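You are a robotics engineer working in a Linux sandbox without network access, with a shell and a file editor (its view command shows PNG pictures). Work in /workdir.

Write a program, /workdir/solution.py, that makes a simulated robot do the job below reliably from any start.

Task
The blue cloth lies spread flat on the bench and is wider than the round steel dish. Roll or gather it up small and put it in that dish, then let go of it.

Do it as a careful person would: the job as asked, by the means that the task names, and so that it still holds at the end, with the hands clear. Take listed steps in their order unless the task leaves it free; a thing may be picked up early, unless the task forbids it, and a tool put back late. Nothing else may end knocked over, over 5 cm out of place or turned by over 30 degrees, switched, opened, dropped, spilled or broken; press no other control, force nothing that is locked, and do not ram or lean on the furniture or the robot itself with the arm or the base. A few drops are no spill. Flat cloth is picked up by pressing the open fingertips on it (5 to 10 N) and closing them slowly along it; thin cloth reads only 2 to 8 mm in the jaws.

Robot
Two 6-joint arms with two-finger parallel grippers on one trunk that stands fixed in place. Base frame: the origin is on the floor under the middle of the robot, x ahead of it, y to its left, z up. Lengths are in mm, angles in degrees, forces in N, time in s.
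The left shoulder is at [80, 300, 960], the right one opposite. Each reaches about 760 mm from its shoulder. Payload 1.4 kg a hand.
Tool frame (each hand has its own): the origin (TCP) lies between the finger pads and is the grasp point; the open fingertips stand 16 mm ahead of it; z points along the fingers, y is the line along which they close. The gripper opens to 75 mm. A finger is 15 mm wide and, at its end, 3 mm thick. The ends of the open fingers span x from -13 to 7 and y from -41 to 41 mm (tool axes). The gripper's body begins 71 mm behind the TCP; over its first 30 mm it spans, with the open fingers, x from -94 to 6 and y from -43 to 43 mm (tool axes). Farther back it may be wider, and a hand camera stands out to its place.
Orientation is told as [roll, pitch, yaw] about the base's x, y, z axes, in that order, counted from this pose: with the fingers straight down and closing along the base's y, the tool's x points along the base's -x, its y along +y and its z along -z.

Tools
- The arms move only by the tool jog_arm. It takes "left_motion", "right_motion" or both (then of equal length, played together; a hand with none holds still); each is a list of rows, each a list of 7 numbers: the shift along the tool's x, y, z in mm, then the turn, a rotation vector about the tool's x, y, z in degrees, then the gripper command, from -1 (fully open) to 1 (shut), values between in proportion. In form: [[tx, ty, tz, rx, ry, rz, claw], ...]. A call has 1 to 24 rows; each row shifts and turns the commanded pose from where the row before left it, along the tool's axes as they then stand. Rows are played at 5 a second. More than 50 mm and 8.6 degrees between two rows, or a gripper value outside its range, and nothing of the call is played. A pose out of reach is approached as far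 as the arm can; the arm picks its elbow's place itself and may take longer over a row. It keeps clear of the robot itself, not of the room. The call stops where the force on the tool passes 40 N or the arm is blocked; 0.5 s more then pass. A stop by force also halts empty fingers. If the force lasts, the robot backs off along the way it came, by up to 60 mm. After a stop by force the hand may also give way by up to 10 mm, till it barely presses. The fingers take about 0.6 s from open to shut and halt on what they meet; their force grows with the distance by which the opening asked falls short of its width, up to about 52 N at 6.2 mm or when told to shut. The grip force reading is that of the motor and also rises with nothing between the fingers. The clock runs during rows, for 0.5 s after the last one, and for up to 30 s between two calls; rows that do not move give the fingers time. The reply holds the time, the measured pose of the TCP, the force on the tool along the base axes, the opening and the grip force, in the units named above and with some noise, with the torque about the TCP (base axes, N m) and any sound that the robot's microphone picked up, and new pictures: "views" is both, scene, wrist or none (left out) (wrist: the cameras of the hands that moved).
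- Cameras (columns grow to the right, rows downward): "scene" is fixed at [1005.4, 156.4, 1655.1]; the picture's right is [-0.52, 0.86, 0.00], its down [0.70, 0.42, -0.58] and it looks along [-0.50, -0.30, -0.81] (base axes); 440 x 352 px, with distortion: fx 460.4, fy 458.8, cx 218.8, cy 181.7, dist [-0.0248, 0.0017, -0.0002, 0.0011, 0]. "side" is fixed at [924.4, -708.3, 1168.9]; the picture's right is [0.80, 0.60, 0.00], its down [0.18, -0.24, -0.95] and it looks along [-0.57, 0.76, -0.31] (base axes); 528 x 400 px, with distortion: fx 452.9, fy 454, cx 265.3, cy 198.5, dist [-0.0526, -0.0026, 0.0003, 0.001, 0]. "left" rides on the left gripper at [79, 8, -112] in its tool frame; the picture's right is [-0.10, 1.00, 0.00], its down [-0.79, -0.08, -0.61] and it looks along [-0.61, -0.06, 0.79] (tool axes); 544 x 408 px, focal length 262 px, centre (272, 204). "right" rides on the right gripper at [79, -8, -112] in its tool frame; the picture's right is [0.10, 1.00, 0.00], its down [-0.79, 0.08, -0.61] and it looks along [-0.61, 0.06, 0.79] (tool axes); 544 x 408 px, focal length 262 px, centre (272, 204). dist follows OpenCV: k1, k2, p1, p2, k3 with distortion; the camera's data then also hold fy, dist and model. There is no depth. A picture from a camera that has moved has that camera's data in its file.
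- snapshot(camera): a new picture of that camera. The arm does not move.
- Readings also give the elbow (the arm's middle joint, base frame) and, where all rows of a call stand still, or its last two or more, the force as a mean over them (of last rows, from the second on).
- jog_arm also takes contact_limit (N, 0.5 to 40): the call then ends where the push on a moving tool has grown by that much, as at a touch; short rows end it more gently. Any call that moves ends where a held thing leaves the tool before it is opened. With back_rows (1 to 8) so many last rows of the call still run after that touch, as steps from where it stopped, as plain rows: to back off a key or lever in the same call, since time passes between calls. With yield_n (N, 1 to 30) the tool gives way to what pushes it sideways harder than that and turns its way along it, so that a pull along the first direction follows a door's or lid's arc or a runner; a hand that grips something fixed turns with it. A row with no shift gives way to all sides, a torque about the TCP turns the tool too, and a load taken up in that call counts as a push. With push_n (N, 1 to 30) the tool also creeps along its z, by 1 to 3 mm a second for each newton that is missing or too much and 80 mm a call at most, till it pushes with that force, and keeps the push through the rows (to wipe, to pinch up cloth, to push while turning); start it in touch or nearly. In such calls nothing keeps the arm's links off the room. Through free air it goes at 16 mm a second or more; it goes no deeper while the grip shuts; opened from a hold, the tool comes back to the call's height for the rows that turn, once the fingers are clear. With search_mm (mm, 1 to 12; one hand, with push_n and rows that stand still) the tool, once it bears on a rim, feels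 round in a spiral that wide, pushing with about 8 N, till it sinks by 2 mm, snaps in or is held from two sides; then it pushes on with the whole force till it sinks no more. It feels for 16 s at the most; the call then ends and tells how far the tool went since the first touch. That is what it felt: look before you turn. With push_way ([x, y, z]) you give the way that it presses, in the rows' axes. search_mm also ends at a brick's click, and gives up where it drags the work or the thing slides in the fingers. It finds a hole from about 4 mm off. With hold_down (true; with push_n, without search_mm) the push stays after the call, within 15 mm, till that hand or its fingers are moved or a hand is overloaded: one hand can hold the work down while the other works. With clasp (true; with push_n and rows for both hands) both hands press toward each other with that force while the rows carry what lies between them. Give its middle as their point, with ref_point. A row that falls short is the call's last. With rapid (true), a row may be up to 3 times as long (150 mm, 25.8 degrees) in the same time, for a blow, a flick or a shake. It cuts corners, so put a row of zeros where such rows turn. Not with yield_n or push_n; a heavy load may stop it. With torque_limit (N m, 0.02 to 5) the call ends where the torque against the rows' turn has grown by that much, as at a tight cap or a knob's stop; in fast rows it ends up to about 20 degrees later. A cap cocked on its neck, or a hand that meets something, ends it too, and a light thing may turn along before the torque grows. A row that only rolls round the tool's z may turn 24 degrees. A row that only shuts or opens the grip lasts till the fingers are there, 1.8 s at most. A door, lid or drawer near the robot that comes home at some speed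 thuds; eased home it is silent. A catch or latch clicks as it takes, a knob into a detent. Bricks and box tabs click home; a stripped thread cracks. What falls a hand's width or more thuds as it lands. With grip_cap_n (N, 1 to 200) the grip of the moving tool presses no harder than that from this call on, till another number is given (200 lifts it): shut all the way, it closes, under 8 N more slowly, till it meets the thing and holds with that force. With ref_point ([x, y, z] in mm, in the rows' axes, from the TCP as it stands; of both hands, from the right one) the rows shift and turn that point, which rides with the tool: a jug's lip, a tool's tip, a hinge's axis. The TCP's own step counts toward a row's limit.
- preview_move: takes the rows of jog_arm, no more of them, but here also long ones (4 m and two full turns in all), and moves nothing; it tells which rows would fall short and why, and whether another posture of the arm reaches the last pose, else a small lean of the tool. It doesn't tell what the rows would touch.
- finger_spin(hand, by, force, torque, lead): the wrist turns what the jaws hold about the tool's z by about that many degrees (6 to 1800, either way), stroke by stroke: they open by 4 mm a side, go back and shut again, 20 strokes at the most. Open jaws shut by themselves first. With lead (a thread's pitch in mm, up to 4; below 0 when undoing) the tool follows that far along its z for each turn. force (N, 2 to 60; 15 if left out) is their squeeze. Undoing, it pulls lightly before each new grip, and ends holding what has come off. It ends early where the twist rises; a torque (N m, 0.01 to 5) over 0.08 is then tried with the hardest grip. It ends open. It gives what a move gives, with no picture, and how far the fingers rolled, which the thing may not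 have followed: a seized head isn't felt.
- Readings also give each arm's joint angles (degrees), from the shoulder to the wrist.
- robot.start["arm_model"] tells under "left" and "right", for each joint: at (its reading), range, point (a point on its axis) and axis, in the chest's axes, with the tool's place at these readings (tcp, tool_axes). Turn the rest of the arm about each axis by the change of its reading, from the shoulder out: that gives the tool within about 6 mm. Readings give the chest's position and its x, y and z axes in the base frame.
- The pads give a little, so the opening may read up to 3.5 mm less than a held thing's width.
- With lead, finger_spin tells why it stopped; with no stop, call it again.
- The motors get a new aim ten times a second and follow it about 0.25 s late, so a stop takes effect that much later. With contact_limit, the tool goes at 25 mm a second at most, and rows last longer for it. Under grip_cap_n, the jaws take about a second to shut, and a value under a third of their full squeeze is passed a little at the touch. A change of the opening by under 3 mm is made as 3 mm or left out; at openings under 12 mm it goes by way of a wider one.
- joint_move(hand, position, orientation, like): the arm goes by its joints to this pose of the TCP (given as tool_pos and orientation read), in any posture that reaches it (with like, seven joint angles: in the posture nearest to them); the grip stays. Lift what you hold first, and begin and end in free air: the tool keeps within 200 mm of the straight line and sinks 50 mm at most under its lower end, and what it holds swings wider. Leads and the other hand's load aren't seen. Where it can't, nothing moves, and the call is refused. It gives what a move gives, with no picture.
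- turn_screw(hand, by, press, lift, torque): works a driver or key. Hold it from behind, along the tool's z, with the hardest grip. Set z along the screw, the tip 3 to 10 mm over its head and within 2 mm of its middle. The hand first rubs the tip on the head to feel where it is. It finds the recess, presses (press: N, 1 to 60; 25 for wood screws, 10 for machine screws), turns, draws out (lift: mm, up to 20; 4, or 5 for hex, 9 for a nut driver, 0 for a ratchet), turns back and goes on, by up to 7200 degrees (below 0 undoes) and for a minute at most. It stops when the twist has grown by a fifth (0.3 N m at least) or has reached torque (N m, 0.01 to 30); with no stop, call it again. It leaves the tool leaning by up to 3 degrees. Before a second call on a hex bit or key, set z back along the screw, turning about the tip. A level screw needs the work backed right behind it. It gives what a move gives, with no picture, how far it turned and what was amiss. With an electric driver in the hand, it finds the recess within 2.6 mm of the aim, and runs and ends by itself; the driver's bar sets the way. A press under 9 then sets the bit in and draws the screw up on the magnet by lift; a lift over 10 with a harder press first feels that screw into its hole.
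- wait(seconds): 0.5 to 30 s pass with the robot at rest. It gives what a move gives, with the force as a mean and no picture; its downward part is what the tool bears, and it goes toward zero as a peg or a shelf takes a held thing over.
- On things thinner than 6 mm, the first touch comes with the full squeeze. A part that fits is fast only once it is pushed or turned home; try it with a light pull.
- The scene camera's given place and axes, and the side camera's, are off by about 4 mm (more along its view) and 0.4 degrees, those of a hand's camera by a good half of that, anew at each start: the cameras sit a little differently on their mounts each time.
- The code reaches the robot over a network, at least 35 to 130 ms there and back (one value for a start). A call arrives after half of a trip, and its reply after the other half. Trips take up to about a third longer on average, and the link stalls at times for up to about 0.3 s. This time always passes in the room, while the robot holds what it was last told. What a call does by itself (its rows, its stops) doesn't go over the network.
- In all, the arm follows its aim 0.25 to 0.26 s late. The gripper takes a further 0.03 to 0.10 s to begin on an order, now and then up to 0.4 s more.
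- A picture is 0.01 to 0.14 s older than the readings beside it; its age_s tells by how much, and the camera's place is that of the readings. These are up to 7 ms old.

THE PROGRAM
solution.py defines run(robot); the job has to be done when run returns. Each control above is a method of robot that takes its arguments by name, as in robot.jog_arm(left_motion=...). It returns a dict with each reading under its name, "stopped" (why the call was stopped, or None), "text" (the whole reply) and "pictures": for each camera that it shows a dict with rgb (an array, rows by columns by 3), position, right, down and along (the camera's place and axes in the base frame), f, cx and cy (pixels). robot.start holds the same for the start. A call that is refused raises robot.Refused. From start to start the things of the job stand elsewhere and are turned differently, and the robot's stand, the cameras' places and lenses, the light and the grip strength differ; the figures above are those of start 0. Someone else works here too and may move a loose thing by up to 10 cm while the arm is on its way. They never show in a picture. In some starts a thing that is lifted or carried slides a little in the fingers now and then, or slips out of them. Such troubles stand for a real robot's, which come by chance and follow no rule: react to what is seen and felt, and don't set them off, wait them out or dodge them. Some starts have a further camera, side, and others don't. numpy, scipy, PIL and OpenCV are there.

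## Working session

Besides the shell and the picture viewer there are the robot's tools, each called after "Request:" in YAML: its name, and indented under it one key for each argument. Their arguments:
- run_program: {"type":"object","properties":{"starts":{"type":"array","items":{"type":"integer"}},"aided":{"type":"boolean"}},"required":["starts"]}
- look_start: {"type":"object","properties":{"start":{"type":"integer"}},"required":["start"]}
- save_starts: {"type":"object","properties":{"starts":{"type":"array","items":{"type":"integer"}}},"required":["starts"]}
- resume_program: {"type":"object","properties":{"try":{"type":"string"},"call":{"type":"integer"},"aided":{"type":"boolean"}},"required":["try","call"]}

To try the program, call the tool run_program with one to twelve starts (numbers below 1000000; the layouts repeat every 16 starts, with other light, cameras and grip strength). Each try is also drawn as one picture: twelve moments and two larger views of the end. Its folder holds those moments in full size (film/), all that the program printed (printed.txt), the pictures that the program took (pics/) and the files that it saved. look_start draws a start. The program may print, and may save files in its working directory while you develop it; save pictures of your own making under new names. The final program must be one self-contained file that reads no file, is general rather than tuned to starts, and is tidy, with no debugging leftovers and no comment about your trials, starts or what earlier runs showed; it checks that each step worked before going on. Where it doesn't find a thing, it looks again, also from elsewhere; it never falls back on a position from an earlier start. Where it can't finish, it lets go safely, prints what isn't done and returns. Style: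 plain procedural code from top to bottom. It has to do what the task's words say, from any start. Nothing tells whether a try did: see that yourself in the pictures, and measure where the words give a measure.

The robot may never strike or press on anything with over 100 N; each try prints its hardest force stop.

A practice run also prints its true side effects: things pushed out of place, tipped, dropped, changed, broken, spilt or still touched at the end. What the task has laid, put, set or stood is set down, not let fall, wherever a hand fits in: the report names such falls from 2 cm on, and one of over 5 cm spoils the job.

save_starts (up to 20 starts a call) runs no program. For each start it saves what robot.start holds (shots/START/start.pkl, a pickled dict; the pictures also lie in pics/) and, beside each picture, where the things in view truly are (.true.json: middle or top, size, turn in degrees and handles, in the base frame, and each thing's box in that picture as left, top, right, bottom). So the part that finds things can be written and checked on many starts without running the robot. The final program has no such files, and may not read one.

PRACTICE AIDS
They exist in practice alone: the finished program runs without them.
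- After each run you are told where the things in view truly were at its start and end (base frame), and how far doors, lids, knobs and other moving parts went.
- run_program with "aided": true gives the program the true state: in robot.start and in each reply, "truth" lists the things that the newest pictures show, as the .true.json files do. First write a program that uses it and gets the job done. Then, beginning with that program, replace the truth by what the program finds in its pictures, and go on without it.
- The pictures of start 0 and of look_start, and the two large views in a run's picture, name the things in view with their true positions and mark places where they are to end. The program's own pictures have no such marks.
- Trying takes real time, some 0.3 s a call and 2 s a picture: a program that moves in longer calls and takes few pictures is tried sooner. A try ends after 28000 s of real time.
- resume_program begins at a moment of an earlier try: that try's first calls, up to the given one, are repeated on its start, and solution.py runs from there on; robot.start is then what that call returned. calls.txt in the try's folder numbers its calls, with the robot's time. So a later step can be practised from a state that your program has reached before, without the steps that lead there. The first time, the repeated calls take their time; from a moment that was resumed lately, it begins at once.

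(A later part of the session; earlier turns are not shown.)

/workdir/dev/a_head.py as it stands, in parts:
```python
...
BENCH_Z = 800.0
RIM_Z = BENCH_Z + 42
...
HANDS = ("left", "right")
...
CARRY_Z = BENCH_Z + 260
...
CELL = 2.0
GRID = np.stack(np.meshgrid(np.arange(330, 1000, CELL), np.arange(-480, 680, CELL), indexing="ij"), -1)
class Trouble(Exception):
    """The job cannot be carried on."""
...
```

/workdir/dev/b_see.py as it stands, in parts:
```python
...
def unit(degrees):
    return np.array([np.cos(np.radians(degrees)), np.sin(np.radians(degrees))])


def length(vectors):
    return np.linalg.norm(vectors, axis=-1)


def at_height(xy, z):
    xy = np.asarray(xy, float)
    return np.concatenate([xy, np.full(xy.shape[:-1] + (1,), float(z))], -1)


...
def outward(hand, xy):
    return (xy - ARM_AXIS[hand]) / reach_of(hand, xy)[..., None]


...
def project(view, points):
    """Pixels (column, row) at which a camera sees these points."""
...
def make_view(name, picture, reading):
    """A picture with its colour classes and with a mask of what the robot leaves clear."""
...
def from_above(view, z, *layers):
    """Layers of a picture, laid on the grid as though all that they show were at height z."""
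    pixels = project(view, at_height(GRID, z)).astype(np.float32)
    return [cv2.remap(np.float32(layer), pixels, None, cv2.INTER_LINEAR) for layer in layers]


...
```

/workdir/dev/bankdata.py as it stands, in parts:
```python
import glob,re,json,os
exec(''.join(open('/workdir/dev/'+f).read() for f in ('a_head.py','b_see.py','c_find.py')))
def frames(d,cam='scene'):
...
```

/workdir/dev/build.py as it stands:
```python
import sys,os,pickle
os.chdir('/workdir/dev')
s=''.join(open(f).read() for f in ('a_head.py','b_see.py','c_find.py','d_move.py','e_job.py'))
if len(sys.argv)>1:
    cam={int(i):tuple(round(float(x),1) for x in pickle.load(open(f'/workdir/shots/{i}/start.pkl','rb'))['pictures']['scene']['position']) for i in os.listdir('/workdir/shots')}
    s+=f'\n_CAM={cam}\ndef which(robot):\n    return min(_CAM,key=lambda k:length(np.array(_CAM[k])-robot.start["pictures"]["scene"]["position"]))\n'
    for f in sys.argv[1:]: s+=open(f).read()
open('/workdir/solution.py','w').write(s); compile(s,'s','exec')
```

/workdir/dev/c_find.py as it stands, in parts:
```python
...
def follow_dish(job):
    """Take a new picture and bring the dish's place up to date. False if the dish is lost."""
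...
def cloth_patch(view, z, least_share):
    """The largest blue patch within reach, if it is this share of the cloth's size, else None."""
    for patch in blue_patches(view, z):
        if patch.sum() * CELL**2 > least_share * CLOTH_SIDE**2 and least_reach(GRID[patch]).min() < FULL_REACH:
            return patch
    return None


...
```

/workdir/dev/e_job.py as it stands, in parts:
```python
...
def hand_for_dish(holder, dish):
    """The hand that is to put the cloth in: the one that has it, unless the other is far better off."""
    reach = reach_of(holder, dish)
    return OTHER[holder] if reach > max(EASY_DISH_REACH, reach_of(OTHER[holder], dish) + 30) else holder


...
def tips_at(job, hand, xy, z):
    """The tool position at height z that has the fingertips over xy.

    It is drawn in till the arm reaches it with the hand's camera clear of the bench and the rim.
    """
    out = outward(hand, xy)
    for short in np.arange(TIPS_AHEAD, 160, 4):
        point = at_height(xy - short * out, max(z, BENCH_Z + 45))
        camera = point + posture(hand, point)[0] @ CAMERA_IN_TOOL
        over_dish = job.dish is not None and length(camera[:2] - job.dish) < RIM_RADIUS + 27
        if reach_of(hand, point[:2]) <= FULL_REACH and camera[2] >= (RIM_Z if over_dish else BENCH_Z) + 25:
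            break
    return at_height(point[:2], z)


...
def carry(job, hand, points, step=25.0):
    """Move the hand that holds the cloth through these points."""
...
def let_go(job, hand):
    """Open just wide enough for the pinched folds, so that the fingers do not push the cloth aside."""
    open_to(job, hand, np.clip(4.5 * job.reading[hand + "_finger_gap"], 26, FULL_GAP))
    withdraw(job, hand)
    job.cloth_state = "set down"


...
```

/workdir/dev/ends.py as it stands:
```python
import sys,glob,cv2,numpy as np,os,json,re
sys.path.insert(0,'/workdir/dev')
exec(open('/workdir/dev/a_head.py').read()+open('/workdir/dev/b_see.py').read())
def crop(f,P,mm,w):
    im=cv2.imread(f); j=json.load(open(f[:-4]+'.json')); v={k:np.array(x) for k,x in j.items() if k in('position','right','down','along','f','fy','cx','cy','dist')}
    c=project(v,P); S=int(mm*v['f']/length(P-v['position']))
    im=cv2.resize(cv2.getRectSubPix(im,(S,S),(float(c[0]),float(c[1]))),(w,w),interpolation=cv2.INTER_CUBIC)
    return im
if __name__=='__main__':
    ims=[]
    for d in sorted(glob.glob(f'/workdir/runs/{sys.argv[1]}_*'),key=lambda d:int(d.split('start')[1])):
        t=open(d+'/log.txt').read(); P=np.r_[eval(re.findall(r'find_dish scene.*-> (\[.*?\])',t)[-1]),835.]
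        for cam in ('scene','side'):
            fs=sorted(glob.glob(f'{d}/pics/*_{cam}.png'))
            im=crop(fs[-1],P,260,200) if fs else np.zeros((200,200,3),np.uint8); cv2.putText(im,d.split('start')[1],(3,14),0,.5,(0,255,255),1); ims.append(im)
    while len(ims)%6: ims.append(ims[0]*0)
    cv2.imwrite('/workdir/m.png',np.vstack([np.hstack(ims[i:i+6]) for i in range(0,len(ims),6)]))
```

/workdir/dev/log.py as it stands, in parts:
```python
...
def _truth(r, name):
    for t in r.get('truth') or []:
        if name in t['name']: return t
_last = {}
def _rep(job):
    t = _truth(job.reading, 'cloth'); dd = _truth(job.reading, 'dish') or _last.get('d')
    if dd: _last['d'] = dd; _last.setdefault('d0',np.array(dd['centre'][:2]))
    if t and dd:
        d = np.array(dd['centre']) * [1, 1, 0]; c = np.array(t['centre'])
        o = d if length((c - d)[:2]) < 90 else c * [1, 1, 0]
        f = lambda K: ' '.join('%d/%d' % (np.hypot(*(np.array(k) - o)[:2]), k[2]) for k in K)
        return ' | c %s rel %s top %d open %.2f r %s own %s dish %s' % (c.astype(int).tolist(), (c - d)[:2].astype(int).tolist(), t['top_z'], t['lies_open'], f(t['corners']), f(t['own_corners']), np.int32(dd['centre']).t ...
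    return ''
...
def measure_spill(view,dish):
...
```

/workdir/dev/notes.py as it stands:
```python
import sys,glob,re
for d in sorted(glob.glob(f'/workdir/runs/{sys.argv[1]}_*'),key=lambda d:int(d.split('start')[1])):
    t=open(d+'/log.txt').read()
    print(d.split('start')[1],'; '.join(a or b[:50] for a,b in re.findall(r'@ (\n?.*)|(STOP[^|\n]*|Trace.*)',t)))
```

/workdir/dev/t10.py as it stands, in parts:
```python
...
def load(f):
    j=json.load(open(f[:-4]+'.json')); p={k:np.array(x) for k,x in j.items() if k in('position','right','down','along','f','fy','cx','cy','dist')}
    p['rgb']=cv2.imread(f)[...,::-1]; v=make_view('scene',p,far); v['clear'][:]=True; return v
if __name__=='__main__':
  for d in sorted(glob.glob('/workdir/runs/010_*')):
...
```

```bash
cd /workdir/dev && python3 notes.py 013 && python3 ends.py 013; for s in 332 318 317; do echo == $s; grep -A100 'GO' ../runs/013_start$s/log.txt | grep -E 'n5[0-9] |1060\] at' | cut -c1-230; done
```

```text
309 GO l8; heap; GO r9; h96 r83 R98/58 t82 c13 d0; h78 r73 R84/50 t88 c16 d0; F78 r80 R82/53 t84 c13 d0
312 GO l6; h92 r78 R93/60 t68 c16 d0; h84 r78 R84/59 t69 c13 d0; h76 r73 R84/58 t70 c12 d0; F76 r73 R84/60 t75 c10 d0
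316 GO l7; heap; GO r4; h80 r73 R91/57 t76 c14 d0; h78 r72 R89/53 t77 c11 d0; F78 r72 R90/51 t75 c11 d0
317 GO l8; heap; GO r9; h92 r80 R111/19 t74 c16 d0; h83 r77 R101/23 t83 c10 d0; h83 r75 R97/24 t81 c13 d0; F83 r75 R98/24 t84 c10 d0; TUCK; F83 r73 R89/44 t87 c16 d0; TUCK; F74 r74 R72/49 t88 c17 d0
318 GO l6; h77 r74 R88/39 t67 c2 d0; OOR ['left hand out of reach, approached as far as the arm can: row 1 (row 1: the arm is stretched; short by 0.0 mm and 4.0 degrees)']; F79 r76 R91/40 t74 c3 d0
319 GO l6; h76 r66 R64/37 t65 c8 d0; F76 r66 R65/45 t70 c6 d0
320 GO l5; heap; GO r9; h101 r78 R97/51 t73 c17 d12; h87 r77 R80/56 t78 c14 d13; h86 r79 R93/49 t77 c22 d13; F96 r84 R100/36 t73 c18 d12; TUCK; F82 r77 R78/53 t80 c18 d12; TUCK; F88 r78 R89/51 t72 c13 d22; TUCK; F86 r73 R87/54 t77 c17 d22; GO r13; h74 r69 R66/46 t72 c14 d22; F80 r73 R69/46 t68 c14 d22
323 GO l8; heap; GO r4; h88 r70 R103/54 t71 c11 d0; h92 r71 R86/66 t74 c12 d0; h85 r78 R77/62 t79 c15 d0; F79 r79 R83/69 t77 c12 d0
325 GO l7; heap; GO r8; h74 r70 R68/43 t65 c6 d0; F74 r70 R68/45 t69 c4 d0
328 GO l7; h75 r70 R71/49 t67 c7 d0; F75 r71 R72/50 t80 c8 d0
330 GO l7; heap; GO r9; h73 r69 R69/45 t86 c8 d0; F74 r70 R69/49 t84 c7 d0
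332 GO l4; heap; GO r8; h78 r74 R87/8 t70 c8 d0; F78 r74 R90/9 t74 c7 d0
== 332
  l t20 n8 aim [605, 70, 1060] at [606, 74, 1063] tilt 52 F [-12, 4, -8] gap 4.1/58  | c [613, 68, 1005] rel [-70, 158] top 1081 open 0.22 r 67/966 87/1017 71/979 92/1000 own 71/935 58/936 61/942 41/918 dish [683, -90, 821]
  r t43 n10 aim [600, 62, 1060] at [601, 63, 1045] tilt 62 F [13, 7, 4] gap 7.7/31  | c [612, 62, 1000] rel [-71, 152] top 1065 open 0.22 r 76/958 63/936 84/1001 54/957 own 44/935 80/958 31/921 63/936 dish [683, -90, 821]
  r t45 n7 aim [669, -93, 1060] at [664, -89, 1051] tilt 61 F [-9, -3, -4] gap 7.4/29  | c [671, -93, 1008] rel [-12, -3] top 1073 open 0.21 r 61/960 54/996 95/1010 59/965 own 59/946 92/967 33/928 47/939 dish [683, -90, 821]
  r t58 n54 aim [721, -76, 903] at [717, -76, 909] tilt 61 F [-6, -3, 2] gap 7.0/29  | c [719, -85, 868] rel [36, 5] top 926 open 0.19 r 90/885 60/827 37/855 67/864 own 31/817 39/823 48/817 36/817 dish [683, -90, 821]
  r t70 n53 aim [669, -93, 858] at [670, -91, 855] tilt 44 F [3, 0, -1] gap 7.0/29  | c [677, -96, 836] rel [-6, -6] top 870 open 0.23 r 63/835 55/818 83/836 78/843 own 46/817 87/808 53/817 50/818 dish [683, -90, 821]
== 318
  l t20 n13 aim [608, -72, 1060] at [608, -68, 1063] tilt 67 F [-9, 7, -4] gap 6.2/35  | c [626, -72, 981] rel [4, 3] top 1052 open 0.23 r 67/941 79/974 66/963 74/957 own 46/901 43/912 55/916 40/903 dish [622, -75, 821]
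  l t33 n54 aim [653, -103, 903] at [652, -103, 912] tilt 68 F [-8, 5, 2] gap 5.9/35  | c [646, -89, 849] rel [24, -14] top 900 open 0.22 r 85/884 65/834 55/817 65/838 own 55/817 55/816 62/823 16/817 dish [622, -75, 821]
  l t46 n53 aim [608, -72, 858] at [614, -75, 865] tilt 50 F [-1, 1, -1] gap 5.9/35  | c [624, -73, 836] rel [2, 2] top 867 open 0.23 r 67/838 60/826 63/827 88/839 own 60/821 88/839 62/823 8/816 dish [622, -75, 821]
== 317
  l t18 n10 aim [591, 38, 1060] at [591, 43, 1062] tilt 51 F [-10, 6, -6] gap 7.2/29  | c [609, 33, 999] rel [-3, 175] top 1071 open 0.21 r 56/988 92/1003 67/986 82/996 own 63/941 39/917 20/905 56/946 dish [612, -142, 821]
  r t41 n10 aim [605, 37, 1060] at [609, 35, 1044] tilt 60 F [2, -1, -2] gap 8.6/33  | c [615, 36, 1006] rel [3, 178] top 1075 open 0.20 r 58/992 74/1010 80/981 76/979 own 52/926 49/922 15/954 42/963 dish [612, -142, 821]
  r t43 n8 aim [594, -141, 1060] at [595, -139, 1051] tilt 45 F [8, 3, 3] gap 8.6/32  | c [595, -140, 1013] rel [-17, 2] top 1079 open 0.21 r 39/990 67/1006 99/999 90/989 own 72/938 73/935 29/955 27/962 dish [612, -142, 821]
  r t56 n54 aim [647, -125, 903] at [645, -128, 908] tilt 39 F [-9, -3, -1] gap 8.3/31  | c [644, -140, 870] rel [32, 2] top 932 open 0.24 r 96/852 49/841 93/830 84/878 own 42/817 93/830 40/817 45/817 dish [612, -142, 821]
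  r t68 n53 aim [594, -141, 858] at [595, -138, 853] tilt 25 F [4, 2, 0] gap 8.3/31  | c [601, -154, 837] rel [-11, -12] top 874 open 0.25 r 59/822 59/822 59/824 111/819 own 40/817 104/803 55/822 30/818 dish [612, -142, 821]
```

View /workdir/m.png

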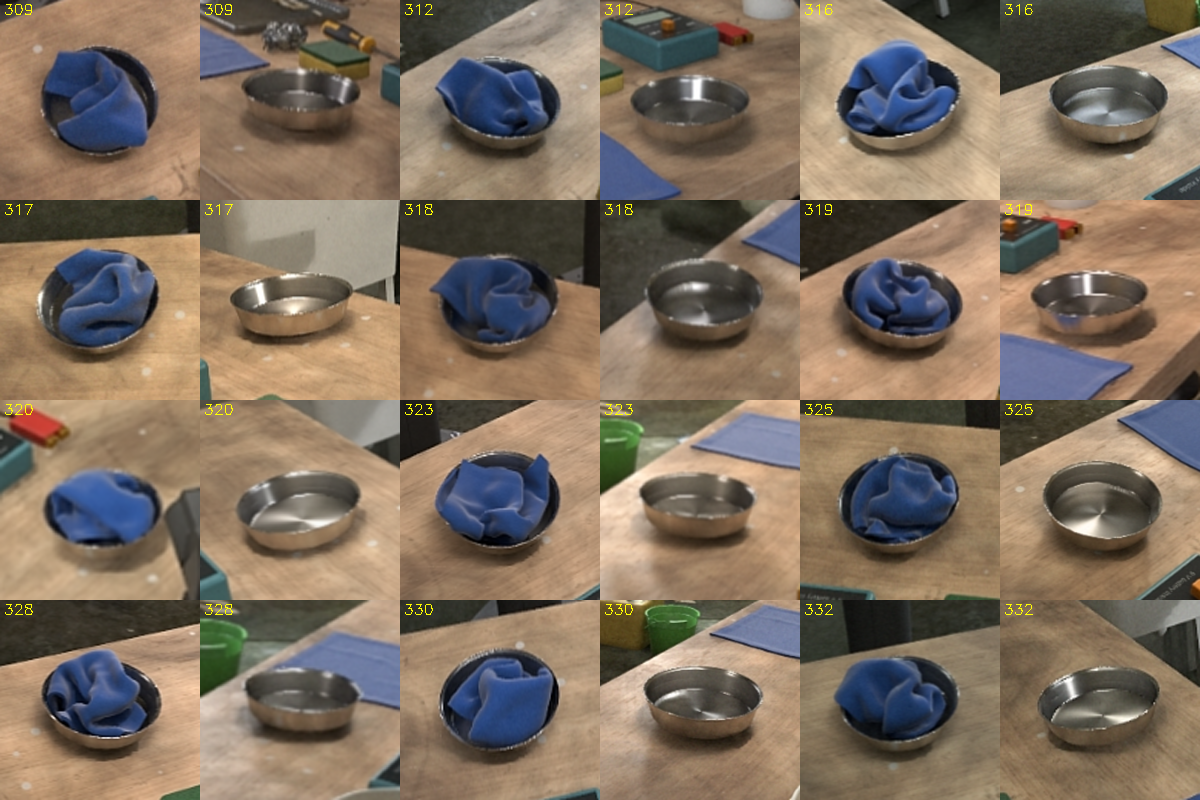

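```bash
cd /workdir/dev && cat > t20.py <<'EOF'
import glob,pickle,sys
exec(''.join(open(f).read() for f in ('a_head.py','b_see.py','c_find.py')))
def recs(pat):
    for d in sorted(glob.glob(f'/workdir/runs/{pat}_*')):
        try: B=pickle.load(open(d+'/insp.pkl','rb'))
        except FileNotFoundError: continue
        for k,r in enumerate(B): yield d.split('start')[1]+'.%d'%k,r
def truth(r,name):
    for c in ('scene','left','right'):
        for t in r[c][1].get('truth') or []:
            if name in t['name']: return t
if __name__=='__main__':
    ims=[]
    for n,r in recs('013'):
        if n not in ('309.0','317.0','318.0','332.0','320.0','316.0'): continue
        for h in HANDS:
            v=make_view(h,*r[h]); im=v['rgb'][...,::-1].copy(); d=np.array(truth(r,'dish')['centre'][:2])
            P=project(v,at_height(d+73*unit(np.arange(0,360,10)).T,RIM_Z))
            for p in P: cv2.circle(im,tuple(np.int32(p)),1,(0,0,255),-1)
            im[~v['clear']]=im[~v['clear']]*[1,.8,.8]
            im=cv2.resize(im[::-1,::-1],None,fx=.7,fy=.7,interpolation=cv2.INTER_AREA); cv2.putText(im,n+h,(3,14),0,.5,(0,255,255),1); ims.append(im)
    cv2.imwrite('/workdir/m.png',np.vstack([np.hstack(ims[i:i+4]) for i in range(0,len(ims),4)]))
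EOF
python3 t20.py
```

```text
(no output)
```

View /workdir/m.png

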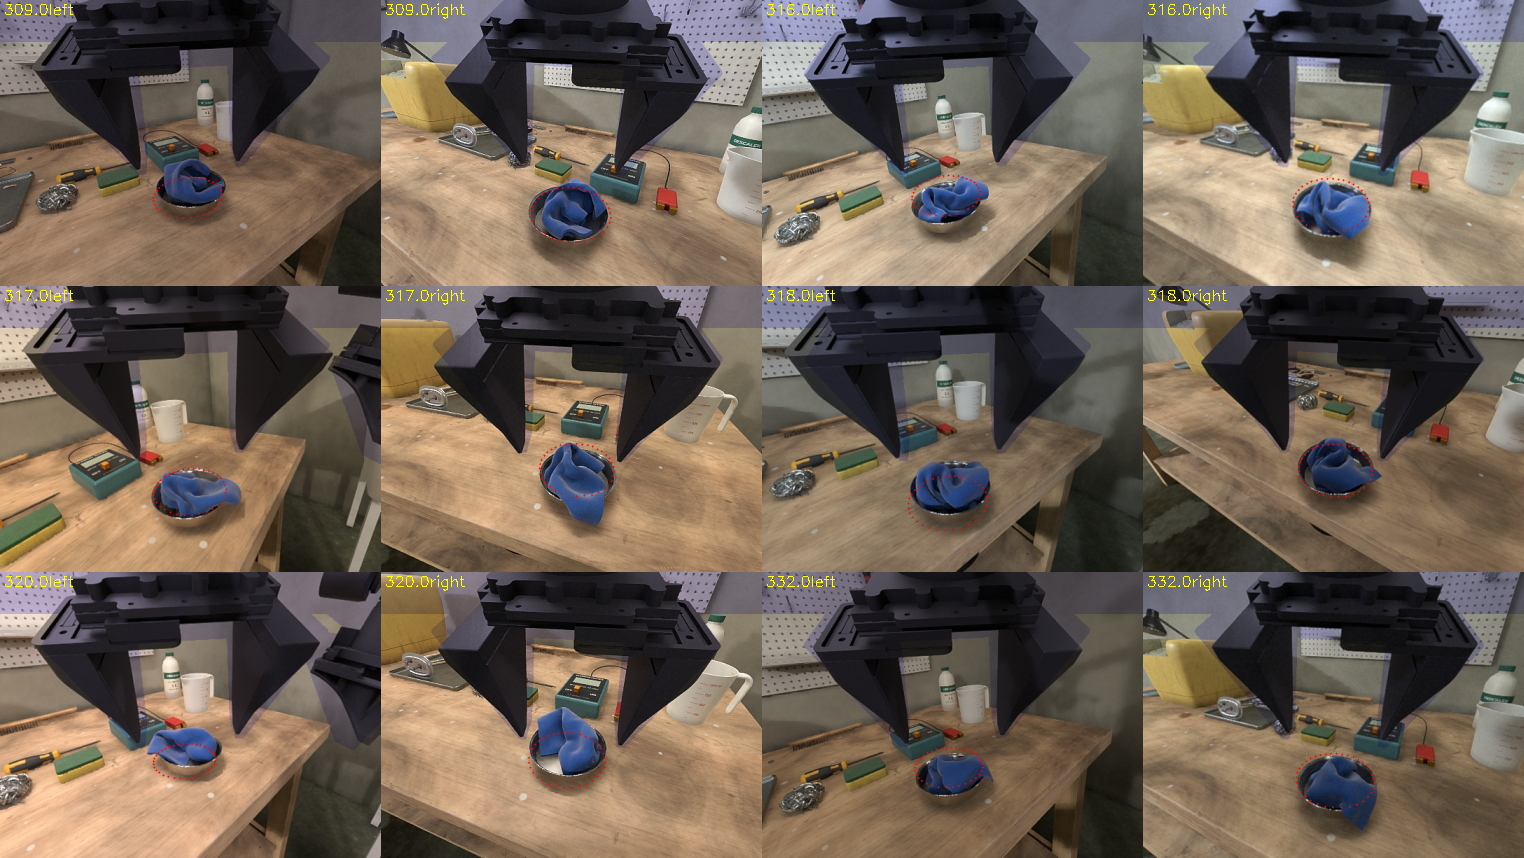

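```bash
cd /workdir/dev && cat > x4.py <<'EOF'

UP=[(0,0,190),(0.25,55,180),(2.25,55,103)]
VAR={'A':(1,[(2.25,55,103),(3.5,50,83),(4.25,40,74),(4.75,27,62),(5.25,24,58),(5.5,0,58)]),
     'B':(1,[(2.25,55,103),(3.25,38,90),(4.25,27,72),(5.25,18,60),(5.5,0,58)]),
     'D':(1,[(2.25,55,103),(2.75,15,95),(3.25,10,60),(3.5,0,58)]),
     'E':(-1,[(2.25,55,103),(3.5,50,83),(4.25,40,74),(4.75,27,62),(5.25,24,58),(5.5,0,58)]),
     'F':(1,[(2.25,55,103),(3.25,50,85),(3.75,45,70),(5.25,42,66),(5.5,0,58)])}
_rec=[]
def sp(job,hand,shape,sign):
    turns,radii,heights=np.transpose(shape); out=outward(hand,job.dish); a=np.degrees(np.arctan2(out[1],out[0]))
    return [tips_at(job,hand,job.dish+np.interp(t,turns,radii)*unit(a+sign*(360*t-90)),BENCH_Z+np.interp(t,turns,heights)) for t in np.arange(turns[0]+1/16,turns[-1]+.01,1/16)]
def note(job,hand,v,k):
    _rec.append(dict(v=v,k=k,hand=hand,pos=job.reading[hand+'_tool_pos'],cloth=_truth(job.reading,'cloth'),dish=_last.get('d'),est=job.dish,gap=job.reading[hand+'_finger_gap'])); pickle.dump(_rec,open('rec.pkl','wb'))
_deliver=deliver
class Done(BaseException): pass
def deliver(job,hand):
    if hand_for_dish(hand,job.dish)!=hand: return _deliver(job,hand)
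    order=list(VAR); np.random.default_rng().shuffle(order)
    for v in order:
        sign,low=VAR[v]
        carry(job,hand,[tips_at(job,hand,job.dish,CARRY_Z)],35); follow_dish(job); note(job,hand,v,-2)
        carry(job,hand,sp(job,hand,UP,sign)); note(job,hand,v,-1)
        P=sp(job,hand,low,sign)
        for k in range(0,len(P),4):
            carry(job,hand,P[k:k+4]); note(job,hand,v,k//4)
        print('@',v); follow_dish(job); measure_spill(job.view,job.dish)
    carry(job, hand, [tips_at(job, hand, job.dish, BENCH_Z + 38)], 10); let_go(job,hand)
    raise Trouble('experiment over')
EOF
python3 build.py x4.py log.py && python3 -W ignore mock.py 9 && tail -5 /tmp/mk/log.txt | cut -c1-150
```

```text
  l t152 n15 aim [360, 300, 960] at [360, 300, 960] tilt 19 F [-1, 1, 0] gap 75.0/0
* cloth_on_fingers dish=[720, 12] left -> False
Not done: the cloth is not gathered in the dish; experiment over.
* cloth_on_fingers dish=[720, 12] left -> False
* cloth_on_fingers dish=[720, 12] right -> False
  l t152 n15 aim [360, 300, 960] at [360, 300, 960] tilt 19 F [-1, 1, 0] gap 75.0/0 
```

Request:
run_program:
  starts: [309,312,316,317,318,311,320,323,308,310,330,332]
  aided: true

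```text
start 309: the program ran to its end; ended at 189 s after 119 calls; force stops 0; side effects: none; picture: runs/014_start309/film.png
truly, at the start (base frame, mm): microfibre cloth middle [674.0, 231.0, 803.0], its own corners [[560.0, 359.0, 803.0], [545.0, 125.0, 804.0], [781.0, 109.0, 803.0], [796.0, 342.0, 803.0]], 100% lying open; steel parts dish middle [691.0, -75.0, 821.0], turned 8.0 degrees
truly, at the end (base frame, mm): microfibre cloth middle [690.0, -73.0, 843.0], its own corners [[655.0, -118.0, 826.0], [672.0, -119.0, 817.0], [728.0, -89.0, 817.0], [661.0, -18.0, 831.0]], 26% lying open; steel parts dish middle [691.0, -75.0, 821.0], turned 8.0 degrees
truly, parts that move: right bench drawer slides from 0 (shut) to 605 (open) mm: 0 at the start, 0 to 0 on the way, 0 at the end; tester switch slides from 0 (shut) to 22 (open) mm: 0 at the start, 0 to 0 on the way, 0 at the end
  r t189 n14 aim [360, -300, 960] at [361, -302, 960] tilt 20 F [1, 1, 0] gap 75.0/0  | c [690, -73, 843] rel [-1, 2] top 895 open 0.26 r 81/862 67/842 69/850 69/851 own 56/826 47/817 39/817 64/831 di

start 312: the program ran to its end; ended at 168 s after 101 calls; force stops 0; side effects: none; picture: runs/014_start312/film.png
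truly, at the start (base frame, mm): microfibre cloth middle [603.0, 346.0, 803.0], its own corners [[471.0, 455.0, 803.0], [492.0, 222.0, 804.0], [728.0, 242.0, 803.0], [707.0, 475.0, 803.0]], 100% lying open; steel parts dish middle [621.0, 129.0, 821.0], turned -148.0 degrees
truly, at the end (base frame, mm): microfibre cloth middle [616.0, 117.0, 835.0], its own corners [[552.0, 143.0, 850.0], [565.0, 96.0, 819.0], [615.0, 137.0, 817.0], [604.0, 137.0, 816.0]], 23% lying open; steel parts dish middle [617.0, 119.0, 821.0], turned -132.0 degrees
truly, parts that move: tester switch slides from 0 (shut) to 22 (open) mm: 0 at the start, 0 to 0 on the way, 0 at the end; right bench drawer slides from 0 (shut) to 605 (open) mm: 0 at the start, 0 to 0 on the way, 0 at the end
  l t168 n12 aim [360, 300, 960] at [360, 301, 960] tilt 20 F [3, -1, 0] gap 75.0/0  | c [616, 117, 835] rel [-1, -2] top 867 open 0.23 r 69/849 61/827 69/850 66/845 own 69/850 56/819 18/817 22/816 di

start 316: the program ran to its end; ended at 187 s after 119 calls; force stops 0; side effects: none; picture: runs/014_start316/film.png
truly, at the start (base frame, mm): microfibre cloth middle [696.0, 229.0, 803.0], its own corners [[580.0, 355.0, 803.0], [569.0, 121.0, 804.0], [805.0, 109.0, 803.0], [816.0, 342.0, 803.0]], 100% lying open; steel parts dish middle [683.0, -90.0, 821.0], turned 6.0 degrees
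truly, at the end (base frame, mm): microfibre cloth middle [675.0, -87.0, 839.0], its own corners [[653.0, -142.0, 823.0], [680.0, -156.0, 836.0], [678.0, -96.0, 817.0], [674.0, -84.0, 817.0]], 23% lying open; steel parts dish middle [683.0, -90.0, 821.0], turned 6.0 degrees
truly, parts that move: tester switch slides from 0 (shut) to 22 (open) mm: 0 at the start, 0 to 0 on the way, 0 at the end; right bench drawer slides from 0 (shut) to 605 (open) mm: 0 at the start, 0 to 0 on the way, 0 at the end
  r t187 n13 aim [360, -300, 960] at [366, -301, 959] tilt 20 F [2, 1, 0] gap 75.0/0  | c [675, -87, 839] rel [-8, 3] top 889 open 0.23 r 59/819 58/834 68/843 65/835 own 60/823 66/836 7/817 10/817 dis

start 317: the program ran to its end; ended at 191 s after 119 calls; force stops 0; side effects: none; picture: runs/014_start317/film.png
truly, at the start (base frame, mm): microfibre cloth middle [597.0, 261.0, 803.0], its own corners [[468.0, 373.0, 803.0], [483.0, 140.0, 804.0], [719.0, 153.0, 803.0], [704.0, 386.0, 803.0]], 100% lying open; steel parts dish middle [612.0, -142.0, 821.0], turned -74.0 degrees
truly, at the end (base frame, mm): microfibre cloth middle [612.0, -147.0, 839.0], its own corners [[623.0, -177.0, 817.0], [660.0, -174.0, 819.0], [680.0, -151.0, 844.0], [613.0, -101.0, 817.0]], 25% lying open; steel parts dish middle [612.0, -142.0, 821.0], turned -74.0 degrees
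truly, parts that move: right bench drawer slides from 0 (shut) to 605 (open) mm: 0 at the start, 0 to 0 on the way, 0 at the end; tester switch slides from 0 (shut) to 22 (open) mm: 0 at the start, 0 to 0 on the way, 0 at the end
  r t191 n11 aim [360, -300, 960] at [365, -299, 959] tilt 20 F [4, 1, 2] gap 74.9/0  | c [612, -147, 839] rel [0, -5] top 876 open 0.25 r 68/844 80/848 70/844 69/847 own 36/817 57/819 68/844 41/817 d

start 318: the program ran to its end; ended at 171 s after 102 calls; force stops 0; side effects: none; picture: runs/014_start318/film.png
truly, at the start (base frame, mm): microfibre cloth middle [704.0, 223.0, 803.0], its own corners [[591.0, 352.0, 803.0], [574.0, 119.0, 804.0], [810.0, 100.0, 803.0], [827.0, 333.0, 803.0]], 100% lying open; steel parts dish middle [622.0, -75.0, 821.0], turned 24.0 degrees
truly, at the end (base frame, mm): microfibre cloth middle [606.0, -72.0, 839.0], its own corners [[655.0, -11.0, 839.0], [599.0, -15.0, 818.0], [584.0, -41.0, 817.0], [652.0, -79.0, 817.0]], 23% lying open; steel parts dish middle [622.0, -66.0, 821.0], turned 37.0 degrees
truly, parts that move: right bench drawer slides from 0 (shut) to 605 (open) mm: 0 at the start, 0 to 0 on the way, 0 at the end; tester switch slides from 0 (shut) to 22 (open) mm: 0 at the start, 0 to 0 on the way, 0 at the end
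  l t171 n3 aim [360, 300, 960] at [358, 300, 961] tilt 20 F [-3, 1, -2] gap 74.8/0  | c [606, -72, 839] rel [-16, -6] top 889 open 0.23 r 62/839 73/850 76/846 65/843 own 64/839 55/818 45/817 32/817 d

start 311: the program ran to its end; ended at 171 s after 101 calls; force stops 0; side effects: none; picture: runs/014_start311/film.png
truly, at the start (base frame, mm): microfibre cloth middle [604.0, 340.0, 803.0], its own corners [[471.0, 448.0, 803.0], [494.0, 215.0, 804.0], [729.0, 237.0, 803.0], [706.0, 469.0, 803.0]], 100% lying open; steel parts dish middle [635.0, -15.0, 821.0], turned 19.0 degrees
truly, at the end (base frame, mm): microfibre cloth middle [641.0, -12.0, 835.0], its own corners [[635.0, 52.0, 838.0], [602.0, -24.0, 818.0], [572.0, -33.0, 834.0], [655.0, 37.0, 817.0]], 24% lying open; steel parts dish middle [635.0, -15.0, 821.0], turned 19.0 degrees
truly, parts that move: tester switch slides from 0 (shut) to 22 (open) mm: 0 at the start, 0 to 0 on the way, 0 at the end; right bench drawer slides from 0 (shut) to 605 (open) mm: 0 at the start, 0 to 0 on the way, 0 at the end
  l t171 n14 aim [360, 300, 960] at [365, 301, 962] tilt 20 F [3, -1, 1] gap 74.8/0  | c [641, -12, 835] rel [6, 3] top 867 open 0.24 r 65/835 67/838 65/834 67/839 own 67/838 34/818 65/834 55/817 dish

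start 320: the program ran to its end; ended at 192 s after 119 calls; force stops 0; side effects: none; picture: runs/014_start320/film.png
truly, at the start (base frame, mm): microfibre cloth middle [641.0, 191.0, 803.0], its own corners [[526.0, 318.0, 803.0], [512.0, 85.0, 804.0], [748.0, 69.0, 803.0], [762.0, 303.0, 803.0]], 100% lying open; steel parts dish middle [656.0, -201.0, 821.0], turned 5.0 degrees
truly, at the end (base frame, mm): microfibre cloth middle [640.0, -211.0, 839.0], its own corners [[634.0, -271.0, 824.0], [624.0, -270.0, 828.0], [609.0, -224.0, 818.0], [639.0, -270.0, 828.0]], 19% lying open; steel parts dish middle [645.0, -210.0, 821.0], turned 5.0 degrees
truly, parts that move: right bench drawer slides from 0 (shut) to 605 (open) mm: 0 at the start, 0 to 0 on the way, 0 at the end; tester switch slides from 0 (shut) to 22 (open) mm: 0 at the start, 0 to 0 on the way, 0 at the end
  r t192 n11 aim [360, -300, 960] at [364, -299, 962] tilt 20 F [4, 0, 1] gap 74.9/0  | c [640, -211, 839] rel [-5, -1] top 878 open 0.19 r 57/828 57/833 48/825 70/855 own 61/824 63/828 38/818 60/828

start 323: the program ran to its end; ended at 192 s after 119 calls; force stops 0; side effects: none; picture: runs/014_start323/film.png
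truly, at the start (base frame, mm): microfibre cloth middle [700.0, 252.0, 803.0], its own corners [[577.0, 371.0, 803.0], [579.0, 137.0, 804.0], [816.0, 138.0, 803.0], [813.0, 372.0, 803.0]], 100% lying open; steel parts dish middle [716.0, -122.0, 821.0], turned 7.0 degrees
truly, at the end (base frame, mm): microfibre cloth middle [715.0, -113.0, 839.0], its own corners [[675.0, -128.0, 821.0], [674.0, -72.0, 833.0], [695.0, -181.0, 828.0], [712.0, -153.0, 817.0]], 24% lying open; steel parts dish middle [716.0, -122.0, 821.0], turned 7.0 degrees
truly, parts that move: right bench drawer slides from 0 (shut) to 605 (open) mm: 0 at the start, 0 to 0 on the way, 0 at the end; tester switch slides from 0 (shut) to 22 (open) mm: 0 at the start, 0 to 0 on the way, 0 at the end
  r t192 n14 aim [360, -300, 960] at [364, -300, 958] tilt 20 F [2, 1, 2] gap 75.0/0  | c [715, -113, 839] rel [-1, 9] top 869 open 0.24 r 68/840 101/855 61/827 71/849 own 41/821 65/833 62/828 31/817

start 308: the program ran to its end; ended at 170 s after 101 calls; force stops 0; side effects: none; picture: runs/014_start308/film.png
truly, at the start (base frame, mm): microfibre cloth middle [660.0, 313.0, 803.0], its own corners [[532.0, 427.0, 803.0], [543.0, 193.0, 804.0], [780.0, 203.0, 803.0], [768.0, 437.0, 803.0]], 100% lying open; steel parts dish middle [696.0, 89.0, 821.0], turned 98.0 degrees
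truly, at the end (base frame, mm): microfibre cloth middle [691.0, 93.0, 837.0], its own corners [[672.0, 36.0, 817.0], [637.0, 64.0, 829.0], [730.0, 71.0, 817.0], [638.0, 118.0, 835.0]], 22% lying open; steel parts dish middle [696.0, 89.0, 821.0], turned 98.0 degrees
truly, parts that move: right bench drawer slides from 0 (shut) to 605 (open) mm: 0 at the start, 0 to 0 on the way, 0 at the end; tester switch slides from 0 (shut) to 22 (open) mm: 0 at the start, 0 to 0 on the way, 0 at the end
  l t170 n14 aim [360, 300, 960] at [363, 299, 961] tilt 20 F [5, 0, 2] gap 74.8/0  | c [691, 93, 837] rel [-5, 4] top 877 open 0.22 r 57/832 69/842 64/835 63/839 own 58/817 64/829 38/817 64/835 dish

start 310: the program ran to its end; ended at 167 s after 101 calls; force stops 0; side effects: none; picture: runs/014_start310/film.png
truly, at the start (base frame, mm): microfibre cloth middle [648.0, 243.0, 803.0], its own corners [[526.0, 363.0, 803.0], [526.0, 129.0, 804.0], [762.0, 127.0, 803.0], [762.0, 361.0, 803.0]], 100% lying open; steel parts dish middle [647.0, 2.0, 821.0], turned 46.0 degrees
truly, at the end (base frame, mm): microfibre cloth middle [644.0, 9.0, 836.0], its own corners [[583.0, -12.0, 849.0], [665.0, -46.0, 820.0], [686.0, 17.0, 817.0], [599.0, 44.0, 829.0]], 22% lying open; steel parts dish middle [647.0, 2.0, 821.0], turned 46.0 degrees
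truly, parts that move: tester switch slides from 0 (shut) to 22 (open) mm: 0 at the start, 0 to 0 on the way, 0 at the end; right bench drawer slides from 0 (shut) to 605 (open) mm: 0 at the start, 0 to 0 on the way, 0 at the end
  l t166 n14 aim [360, 300, 960] at [362, 298, 958] tilt 20 F [-3, -1, -2] gap 74.8/0  | c [644, 9, 836] rel [-3, 7] top 871 open 0.22 r 64/835 69/844 66/839 62/824 own 65/849 51/820 41/817 63/829 dis

start 330: the program ran to its end; ended at 184 s after 119 calls; force stops 0; side effects: none; picture: runs/014_start330/film.png
truly, at the start (base frame, mm): microfibre cloth middle [660.0, 251.0, 803.0], its own corners [[543.0, 376.0, 803.0], [533.0, 142.0, 804.0], [770.0, 131.0, 803.0], [779.0, 364.0, 803.0]], 100% lying open; steel parts dish middle [669.0, -137.0, 821.0], turned 59.0 degrees
truly, at the end (base frame, mm): microfibre cloth middle [670.0, -137.0, 837.0], its own corners [[695.0, -182.0, 845.0], [687.0, -198.0, 831.0], [681.0, -114.0, 818.0], [646.0, -130.0, 821.0]], 22% lying open; steel parts dish middle [669.0, -137.0, 821.0], turned 59.0 degrees
truly, parts that move: tester switch slides from 0 (shut) to 22 (open) mm: 0 at the start, 0 to 0 on the way, 0 at the end; right bench drawer slides from 0 (shut) to 605 (open) mm: 0 at the start, 0 to 0 on the way, 0 at the end
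  r t184 n12 aim [360, -300, 960] at [364, -298, 959] tilt 20 F [3, 2, 1] gap 75.0/0  | c [670, -137, 837] rel [1, 0] top 878 open 0.22 r 60/835 61/836 64/834 66/839 own 51/845 63/831 25/818 24/821 di

start 332: the program ran to its end; ended at 191 s after 119 calls; force stops 0; side effects: none; picture: runs/014_start332/film.png
truly, at the start (base frame, mm): microfibre cloth middle [696.0, 229.0, 803.0], its own corners [[580.0, 355.0, 803.0], [569.0, 121.0, 804.0], [805.0, 108.0, 803.0], [816.0, 342.0, 803.0]], 100% lying open; steel parts dish middle [683.0, -90.0, 821.0], turned 6.0 degrees
truly, at the end (base frame, mm): microfibre cloth middle [681.0, -93.0, 839.0], its own corners [[678.0, -152.0, 840.0], [693.0, -152.0, 828.0], [656.0, -89.0, 818.0], [679.0, -151.0, 820.0]], 21% lying open; steel parts dish middle [683.0, -90.0, 821.0], turned 6.0 degrees
truly, parts that move: tester switch slides from 0 (shut) to 22 (open) mm: 0 at the start, 0 to 0 on the way, 0 at the end; right bench drawer slides from 0 (shut) to 605 (open) mm: 0 at the start, 0 to 0 on the way, 0 at the end
  r t191 n13 aim [360, -300, 960] at [366, -300, 959] tilt 20 F [3, 1, 0] gap 74.9/0  | c [681, -93, 839] rel [-2, -3] top 889 open 0.21 r 52/834 62/825 63/835 74/852 own 62/840 62/828 27/818 61/820 d
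```

```bash
cd /workdir/dev && sed -i "s/split('\\\\n')\[-1\]\[:200\]/split('\\\\n')[-1][:60]/" log.py && tail -1 log.py && cat > t21.py <<'EOF'
import glob,pickle,sys
exec(''.join(open(f).read() for f in ('a_head.py','b_see.py')))
from collections import defaultdict
T=defaultdict(list); C=defaultdict(list); byorder=defaultdict(list)
for d in sorted(glob.glob(f'/workdir/runs/{sys.argv[1]}_*')):
    R=pickle.load(open(d+'/rec.pkl','rb')); order=list(dict.fromkeys(r['v'] for r in R)); s=d[-3:]+R[0]['hand'][0]+'%2.0f '%R[0]['gap']+''.join(order)
    for v in sorted(order):
        rs=[r for r in R if r['v']==v]; seq=[]; cs=[]
        for r in rs:
            D=np.array(r['dish']['centre'][:2]); K=np.array(r['cloth']['corners']+r['cloth']['own_corners']); q=K[:,:2]-D; k=np.argmax(length(q)); o=outward(r['hand'],D); M=np.array([o,[-o[1],o[0]]])
            a=np.degrees(np.arctan2(*(M@q[k])[::-1])); seq.append(length(q[k])); cs.append(M@(np.array(r['cloth']['centre'][:2])-D))
        s+=' | %s %3d/%2d<%4d t%2d d%d'%(v,seq[-1],K[k,2]-800,a,r['cloth']['top_z']-800,length(D-rs[0]['dish']['centre'][:2])); T[v].append(seq); C[v].append(cs); byorder[order.index(v)].append(seq[-1])
    print(s)
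for v in sorted(T):
    print(v,'mean R',np.mean(T[v],0).round().astype(int),'c',np.mean(C[v],0)[-1].round(),np.std(C[v],0)[-1].round())
print({k:round(np.mean(x)) for k,x in sorted(byorder.items())})
EOF
python3 t21.py 014
```

```text
    print(b.getvalue().strip().split('\n')[-1][:60])
308l 6 FEDAB | A  64/28< 119 t66 d0 | B  68/40< 110 t65 d0 | D  65/37<-140 t73 d0 | E  82/63<  80 t68 d0 | F  71/46< -39 t66 d0
309r 5 AFEBD | A  84/44<  44 t85 d0 | B  65/37<-162 t91 d0 | D  82/62<  -7 t92 d0 | E  68/46< 130 t91 d0 | F  96/46<  68 t83 d0
310l 7 EBDFA | A  66/40<-165 t67 d0 | B  68/47<  64 t60 d0 | D  76/54<  43 t69 d0 | E  84/57< 121 t74 d0 | F  72/49<-119 t69 d0
311l 7 BADFE | A  75/52<  55 t68 d0 | B  81/57<  26 t70 d0 | D  93/48<  25 t79 d0 | E  67/38< 118 t64 d0 | F  82/63<  76 t75 d0
312l 6 BDEFA | A  68/50< 178 t68 d0 | B  72/49< -15 t64 d0 | D  73/45< -28 t77 d0 | E  70/57<  96 t63 d0 | F 104/25< -42 t66 d10
316r 8 EDAFB | A  67/47< -95 t77 d0 | B  65/35<-132 t78 d0 | D  75/49<  50 t83 d0 | E  68/44< 109 t76 d0 | F  67/41< 130 t82 d0
317r 7 EDAFB | A  79/52<  49 t75 d0 | B  79/50<  58 t73 d0 | D  67/50<-134 t78 d0 | E  89/55< 112 t73 d0 | F  78/66<  36 t73 d0
318l 6 FABDE | A  92/22< -84 t69 d5 | B  82/60<-120 t67 d0 | D  69/43<-157 t68 d0 | E  73/52< 150 t69 d0 | F  87/22< -53 t62 d4
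320r 8 DFBEA | A  63/35<-116 t81 d0 | B  82/42<-123 t70 d0 | D  66/33<-133 t70 d0 | E  70/45< 172 t74 d17 | F  83/51<-122 t90 d18
323r 8 DBFAE | A  88/43<-110 t68 d0 | B  71/50<   0 t67 d0 | D  68/46<  14 t71 d0 | E  91/68<  90 t73 d0 | F  86/42<-111 t70 d0
330r 9 FEBDA | A  63/34<-172 t74 d0 | B  64/36<-113 t79 d0 | D  88/46< -16 t82 d0 | E  74/47< -70 t72 d0 | F  86/53<  -5 t79 d0
332r 8 DEBFA | A  72/51<-106 t89 d0 | B  66/42< -49 t91 d0 | D  78/48<-141 t94 d0 | E  65/36< 135 t93 d0 | F  93/37<-115 t89 d0
A mean R [ 82 107  93  97  90  95  85  86  89  88  79  77  80  77  74] c [-2. -2.] [6. 6.]
B mean R [ 82 101  86  91  88  86  79  80  78  79  73  75  74  75  72] c [-2. -4.] [5. 4.]
D mean R [ 83 100  83  77  77  77  75] c [ 2. -1.] [8. 3.]
E mean R [ 83 100  91  97  92  86  81  90  90  82  78  81  82  77  75] c [-2.  2.] [4. 5.]
F mean R [ 84 102  87  98  95  92  83  86  93  88  83  88  94  88  84] c [1. 4.] [9. 5.]
{0: 78, 1: 77, 2: 75, 3: 79, 4: 72}
```

```bash
cd /workdir/dev && cat > t22.py <<'EOF'
exec(open('t20.py').read().split("if __name__")[0])
def aimed(view,seen,true):
    turn=Rotation.align_vectors([true-view['position']],[seen-view['position']])[0]
    return dict(view,**{k:turn.apply(view[k]) for k in ('right','down','along')})
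ims=[]
for n,r in recs(sys.argv[1]):
    d=np.array(truth(r,'dish')['centre'][:2]); t=truth(r,'cloth'); K=np.array(t['corners']+t['own_corners']); q=K[:,:2]-d; k=np.argmax(length(q))
    sv=make_view('scene',*r['scene']); sp=measure_spill(sv,r['dish'])
    ang=lambda w:np.degrees(np.arctan2(w[1],w[0]))
    s='%s true %3d/%2d<%4d  scene %3d<%4d'%(n,length(q[k]),K[k,2]-800,ang(q[k]),sp.over+73,ang(sp.way))
    for h in HANDS:
        v=make_view(h,*r[h])
        for _ in range(2):
            c=GRID[cloth_patch(v,RIM_Z+6,0.1)].mean(0); v=aimed(v,at_height(c,RIM_Z+6),at_height(r['cells'].mean(0),RIM_Z+6))
        sp=measure_spill(v,r['dish']); s+='  %s %3d<%4d r%d'%(h,sp.over+73,ang(sp.way),sp.radius)
        im=np.dstack(from_above(v,RIM_Z,*np.moveaxis(v['rgb'],-1,0)))[...,::-1].astype(np.uint8); i,j=((r['dish']-GRID[0,0])/CELL); im=cv2.resize(cv2.getRectSubPix(im,(130,130),(float(j),float(i))),(156,156)); cv2.circle(im,(78,78),44,(0,0,255),1); cv2.putText(im,n+h[0],(3,14),0,.4,(0,255,255),1); ims.append(im)
    print(s)
while len(ims)%8: ims.append(ims[0]*0)
cv2.imwrite('/workdir/m.png',np.vstack([np.hstack(ims[i:i+8]) for i in range(0,len(ims),8)]))
EOF
python3 -W ignore t22.py 013; python3 -c "import scipy;print(scipy.__version__)"
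```

```text
309.0 true  82/53<  12  scene  78<  13  left  86<-178 r69  right  76<-171 r68
312.0 true  84/60<-118  scene  76<-172  left  91<-110 r80  right  78< -37 r66
316.0 true  90/51<-139  scene  78<  95  left  88<-109 r83  right  79<-135 r70
317.0 true  98/24<-139  scene  83<-125  left  92<-155 r78  right 108<-142 r80
317.1 true  89/44<-133  scene  83<-128  left  94<-124 r78  right  91<-135 r76
317.2 true  72/49<-122  scene  74<   3  left  78<-117 r73  right  78<-129 r70
318.0 true  91/40< -84  scene  79<-113  left  86<-106 r78  right  89< -78 r74
319.0 true  65/45< -98  scene  76<  -3  left  74< -86 r68  right  76< -91 r66
320.0 true 100/36<  56  scene  96<  65  left  94< 161 r86  right  87<-169 r76
320.1 true  78/53<  61  scene  82<-108  left  78<-114 r75  right  75<-151 r70
320.2 true  89/51<  72  scene  88<  64  left  90< 140 r81  right  93<  79 r77
320.3 true  87/54< -86  scene  86<-104  left  79<-116 r71  right  83< -80 r76
320.4 true  69/46< -26  scene  80< 102  left  81< 149 r69  right  78< 157 r66
323.0 true  83/69< -83  scene  79< 106  left  82<-105 r75  right  88< -57 r82
325.0 true  68/45<-133  scene  74<  20  left  74<  38 r73  right  73<  91 r69
328.0 true  72/50< -62  scene  75< -21  left  70< 151 r68  right  76<-123 r70
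330.0 true  69/49<  92  scene  74<  -1  left  71< 128 r66  right  74<  80 r69
332.0 true  90/ 9<-132  scene  78<-103  left  80<-126 r70  right  94<-134 r77
1.16.1
```

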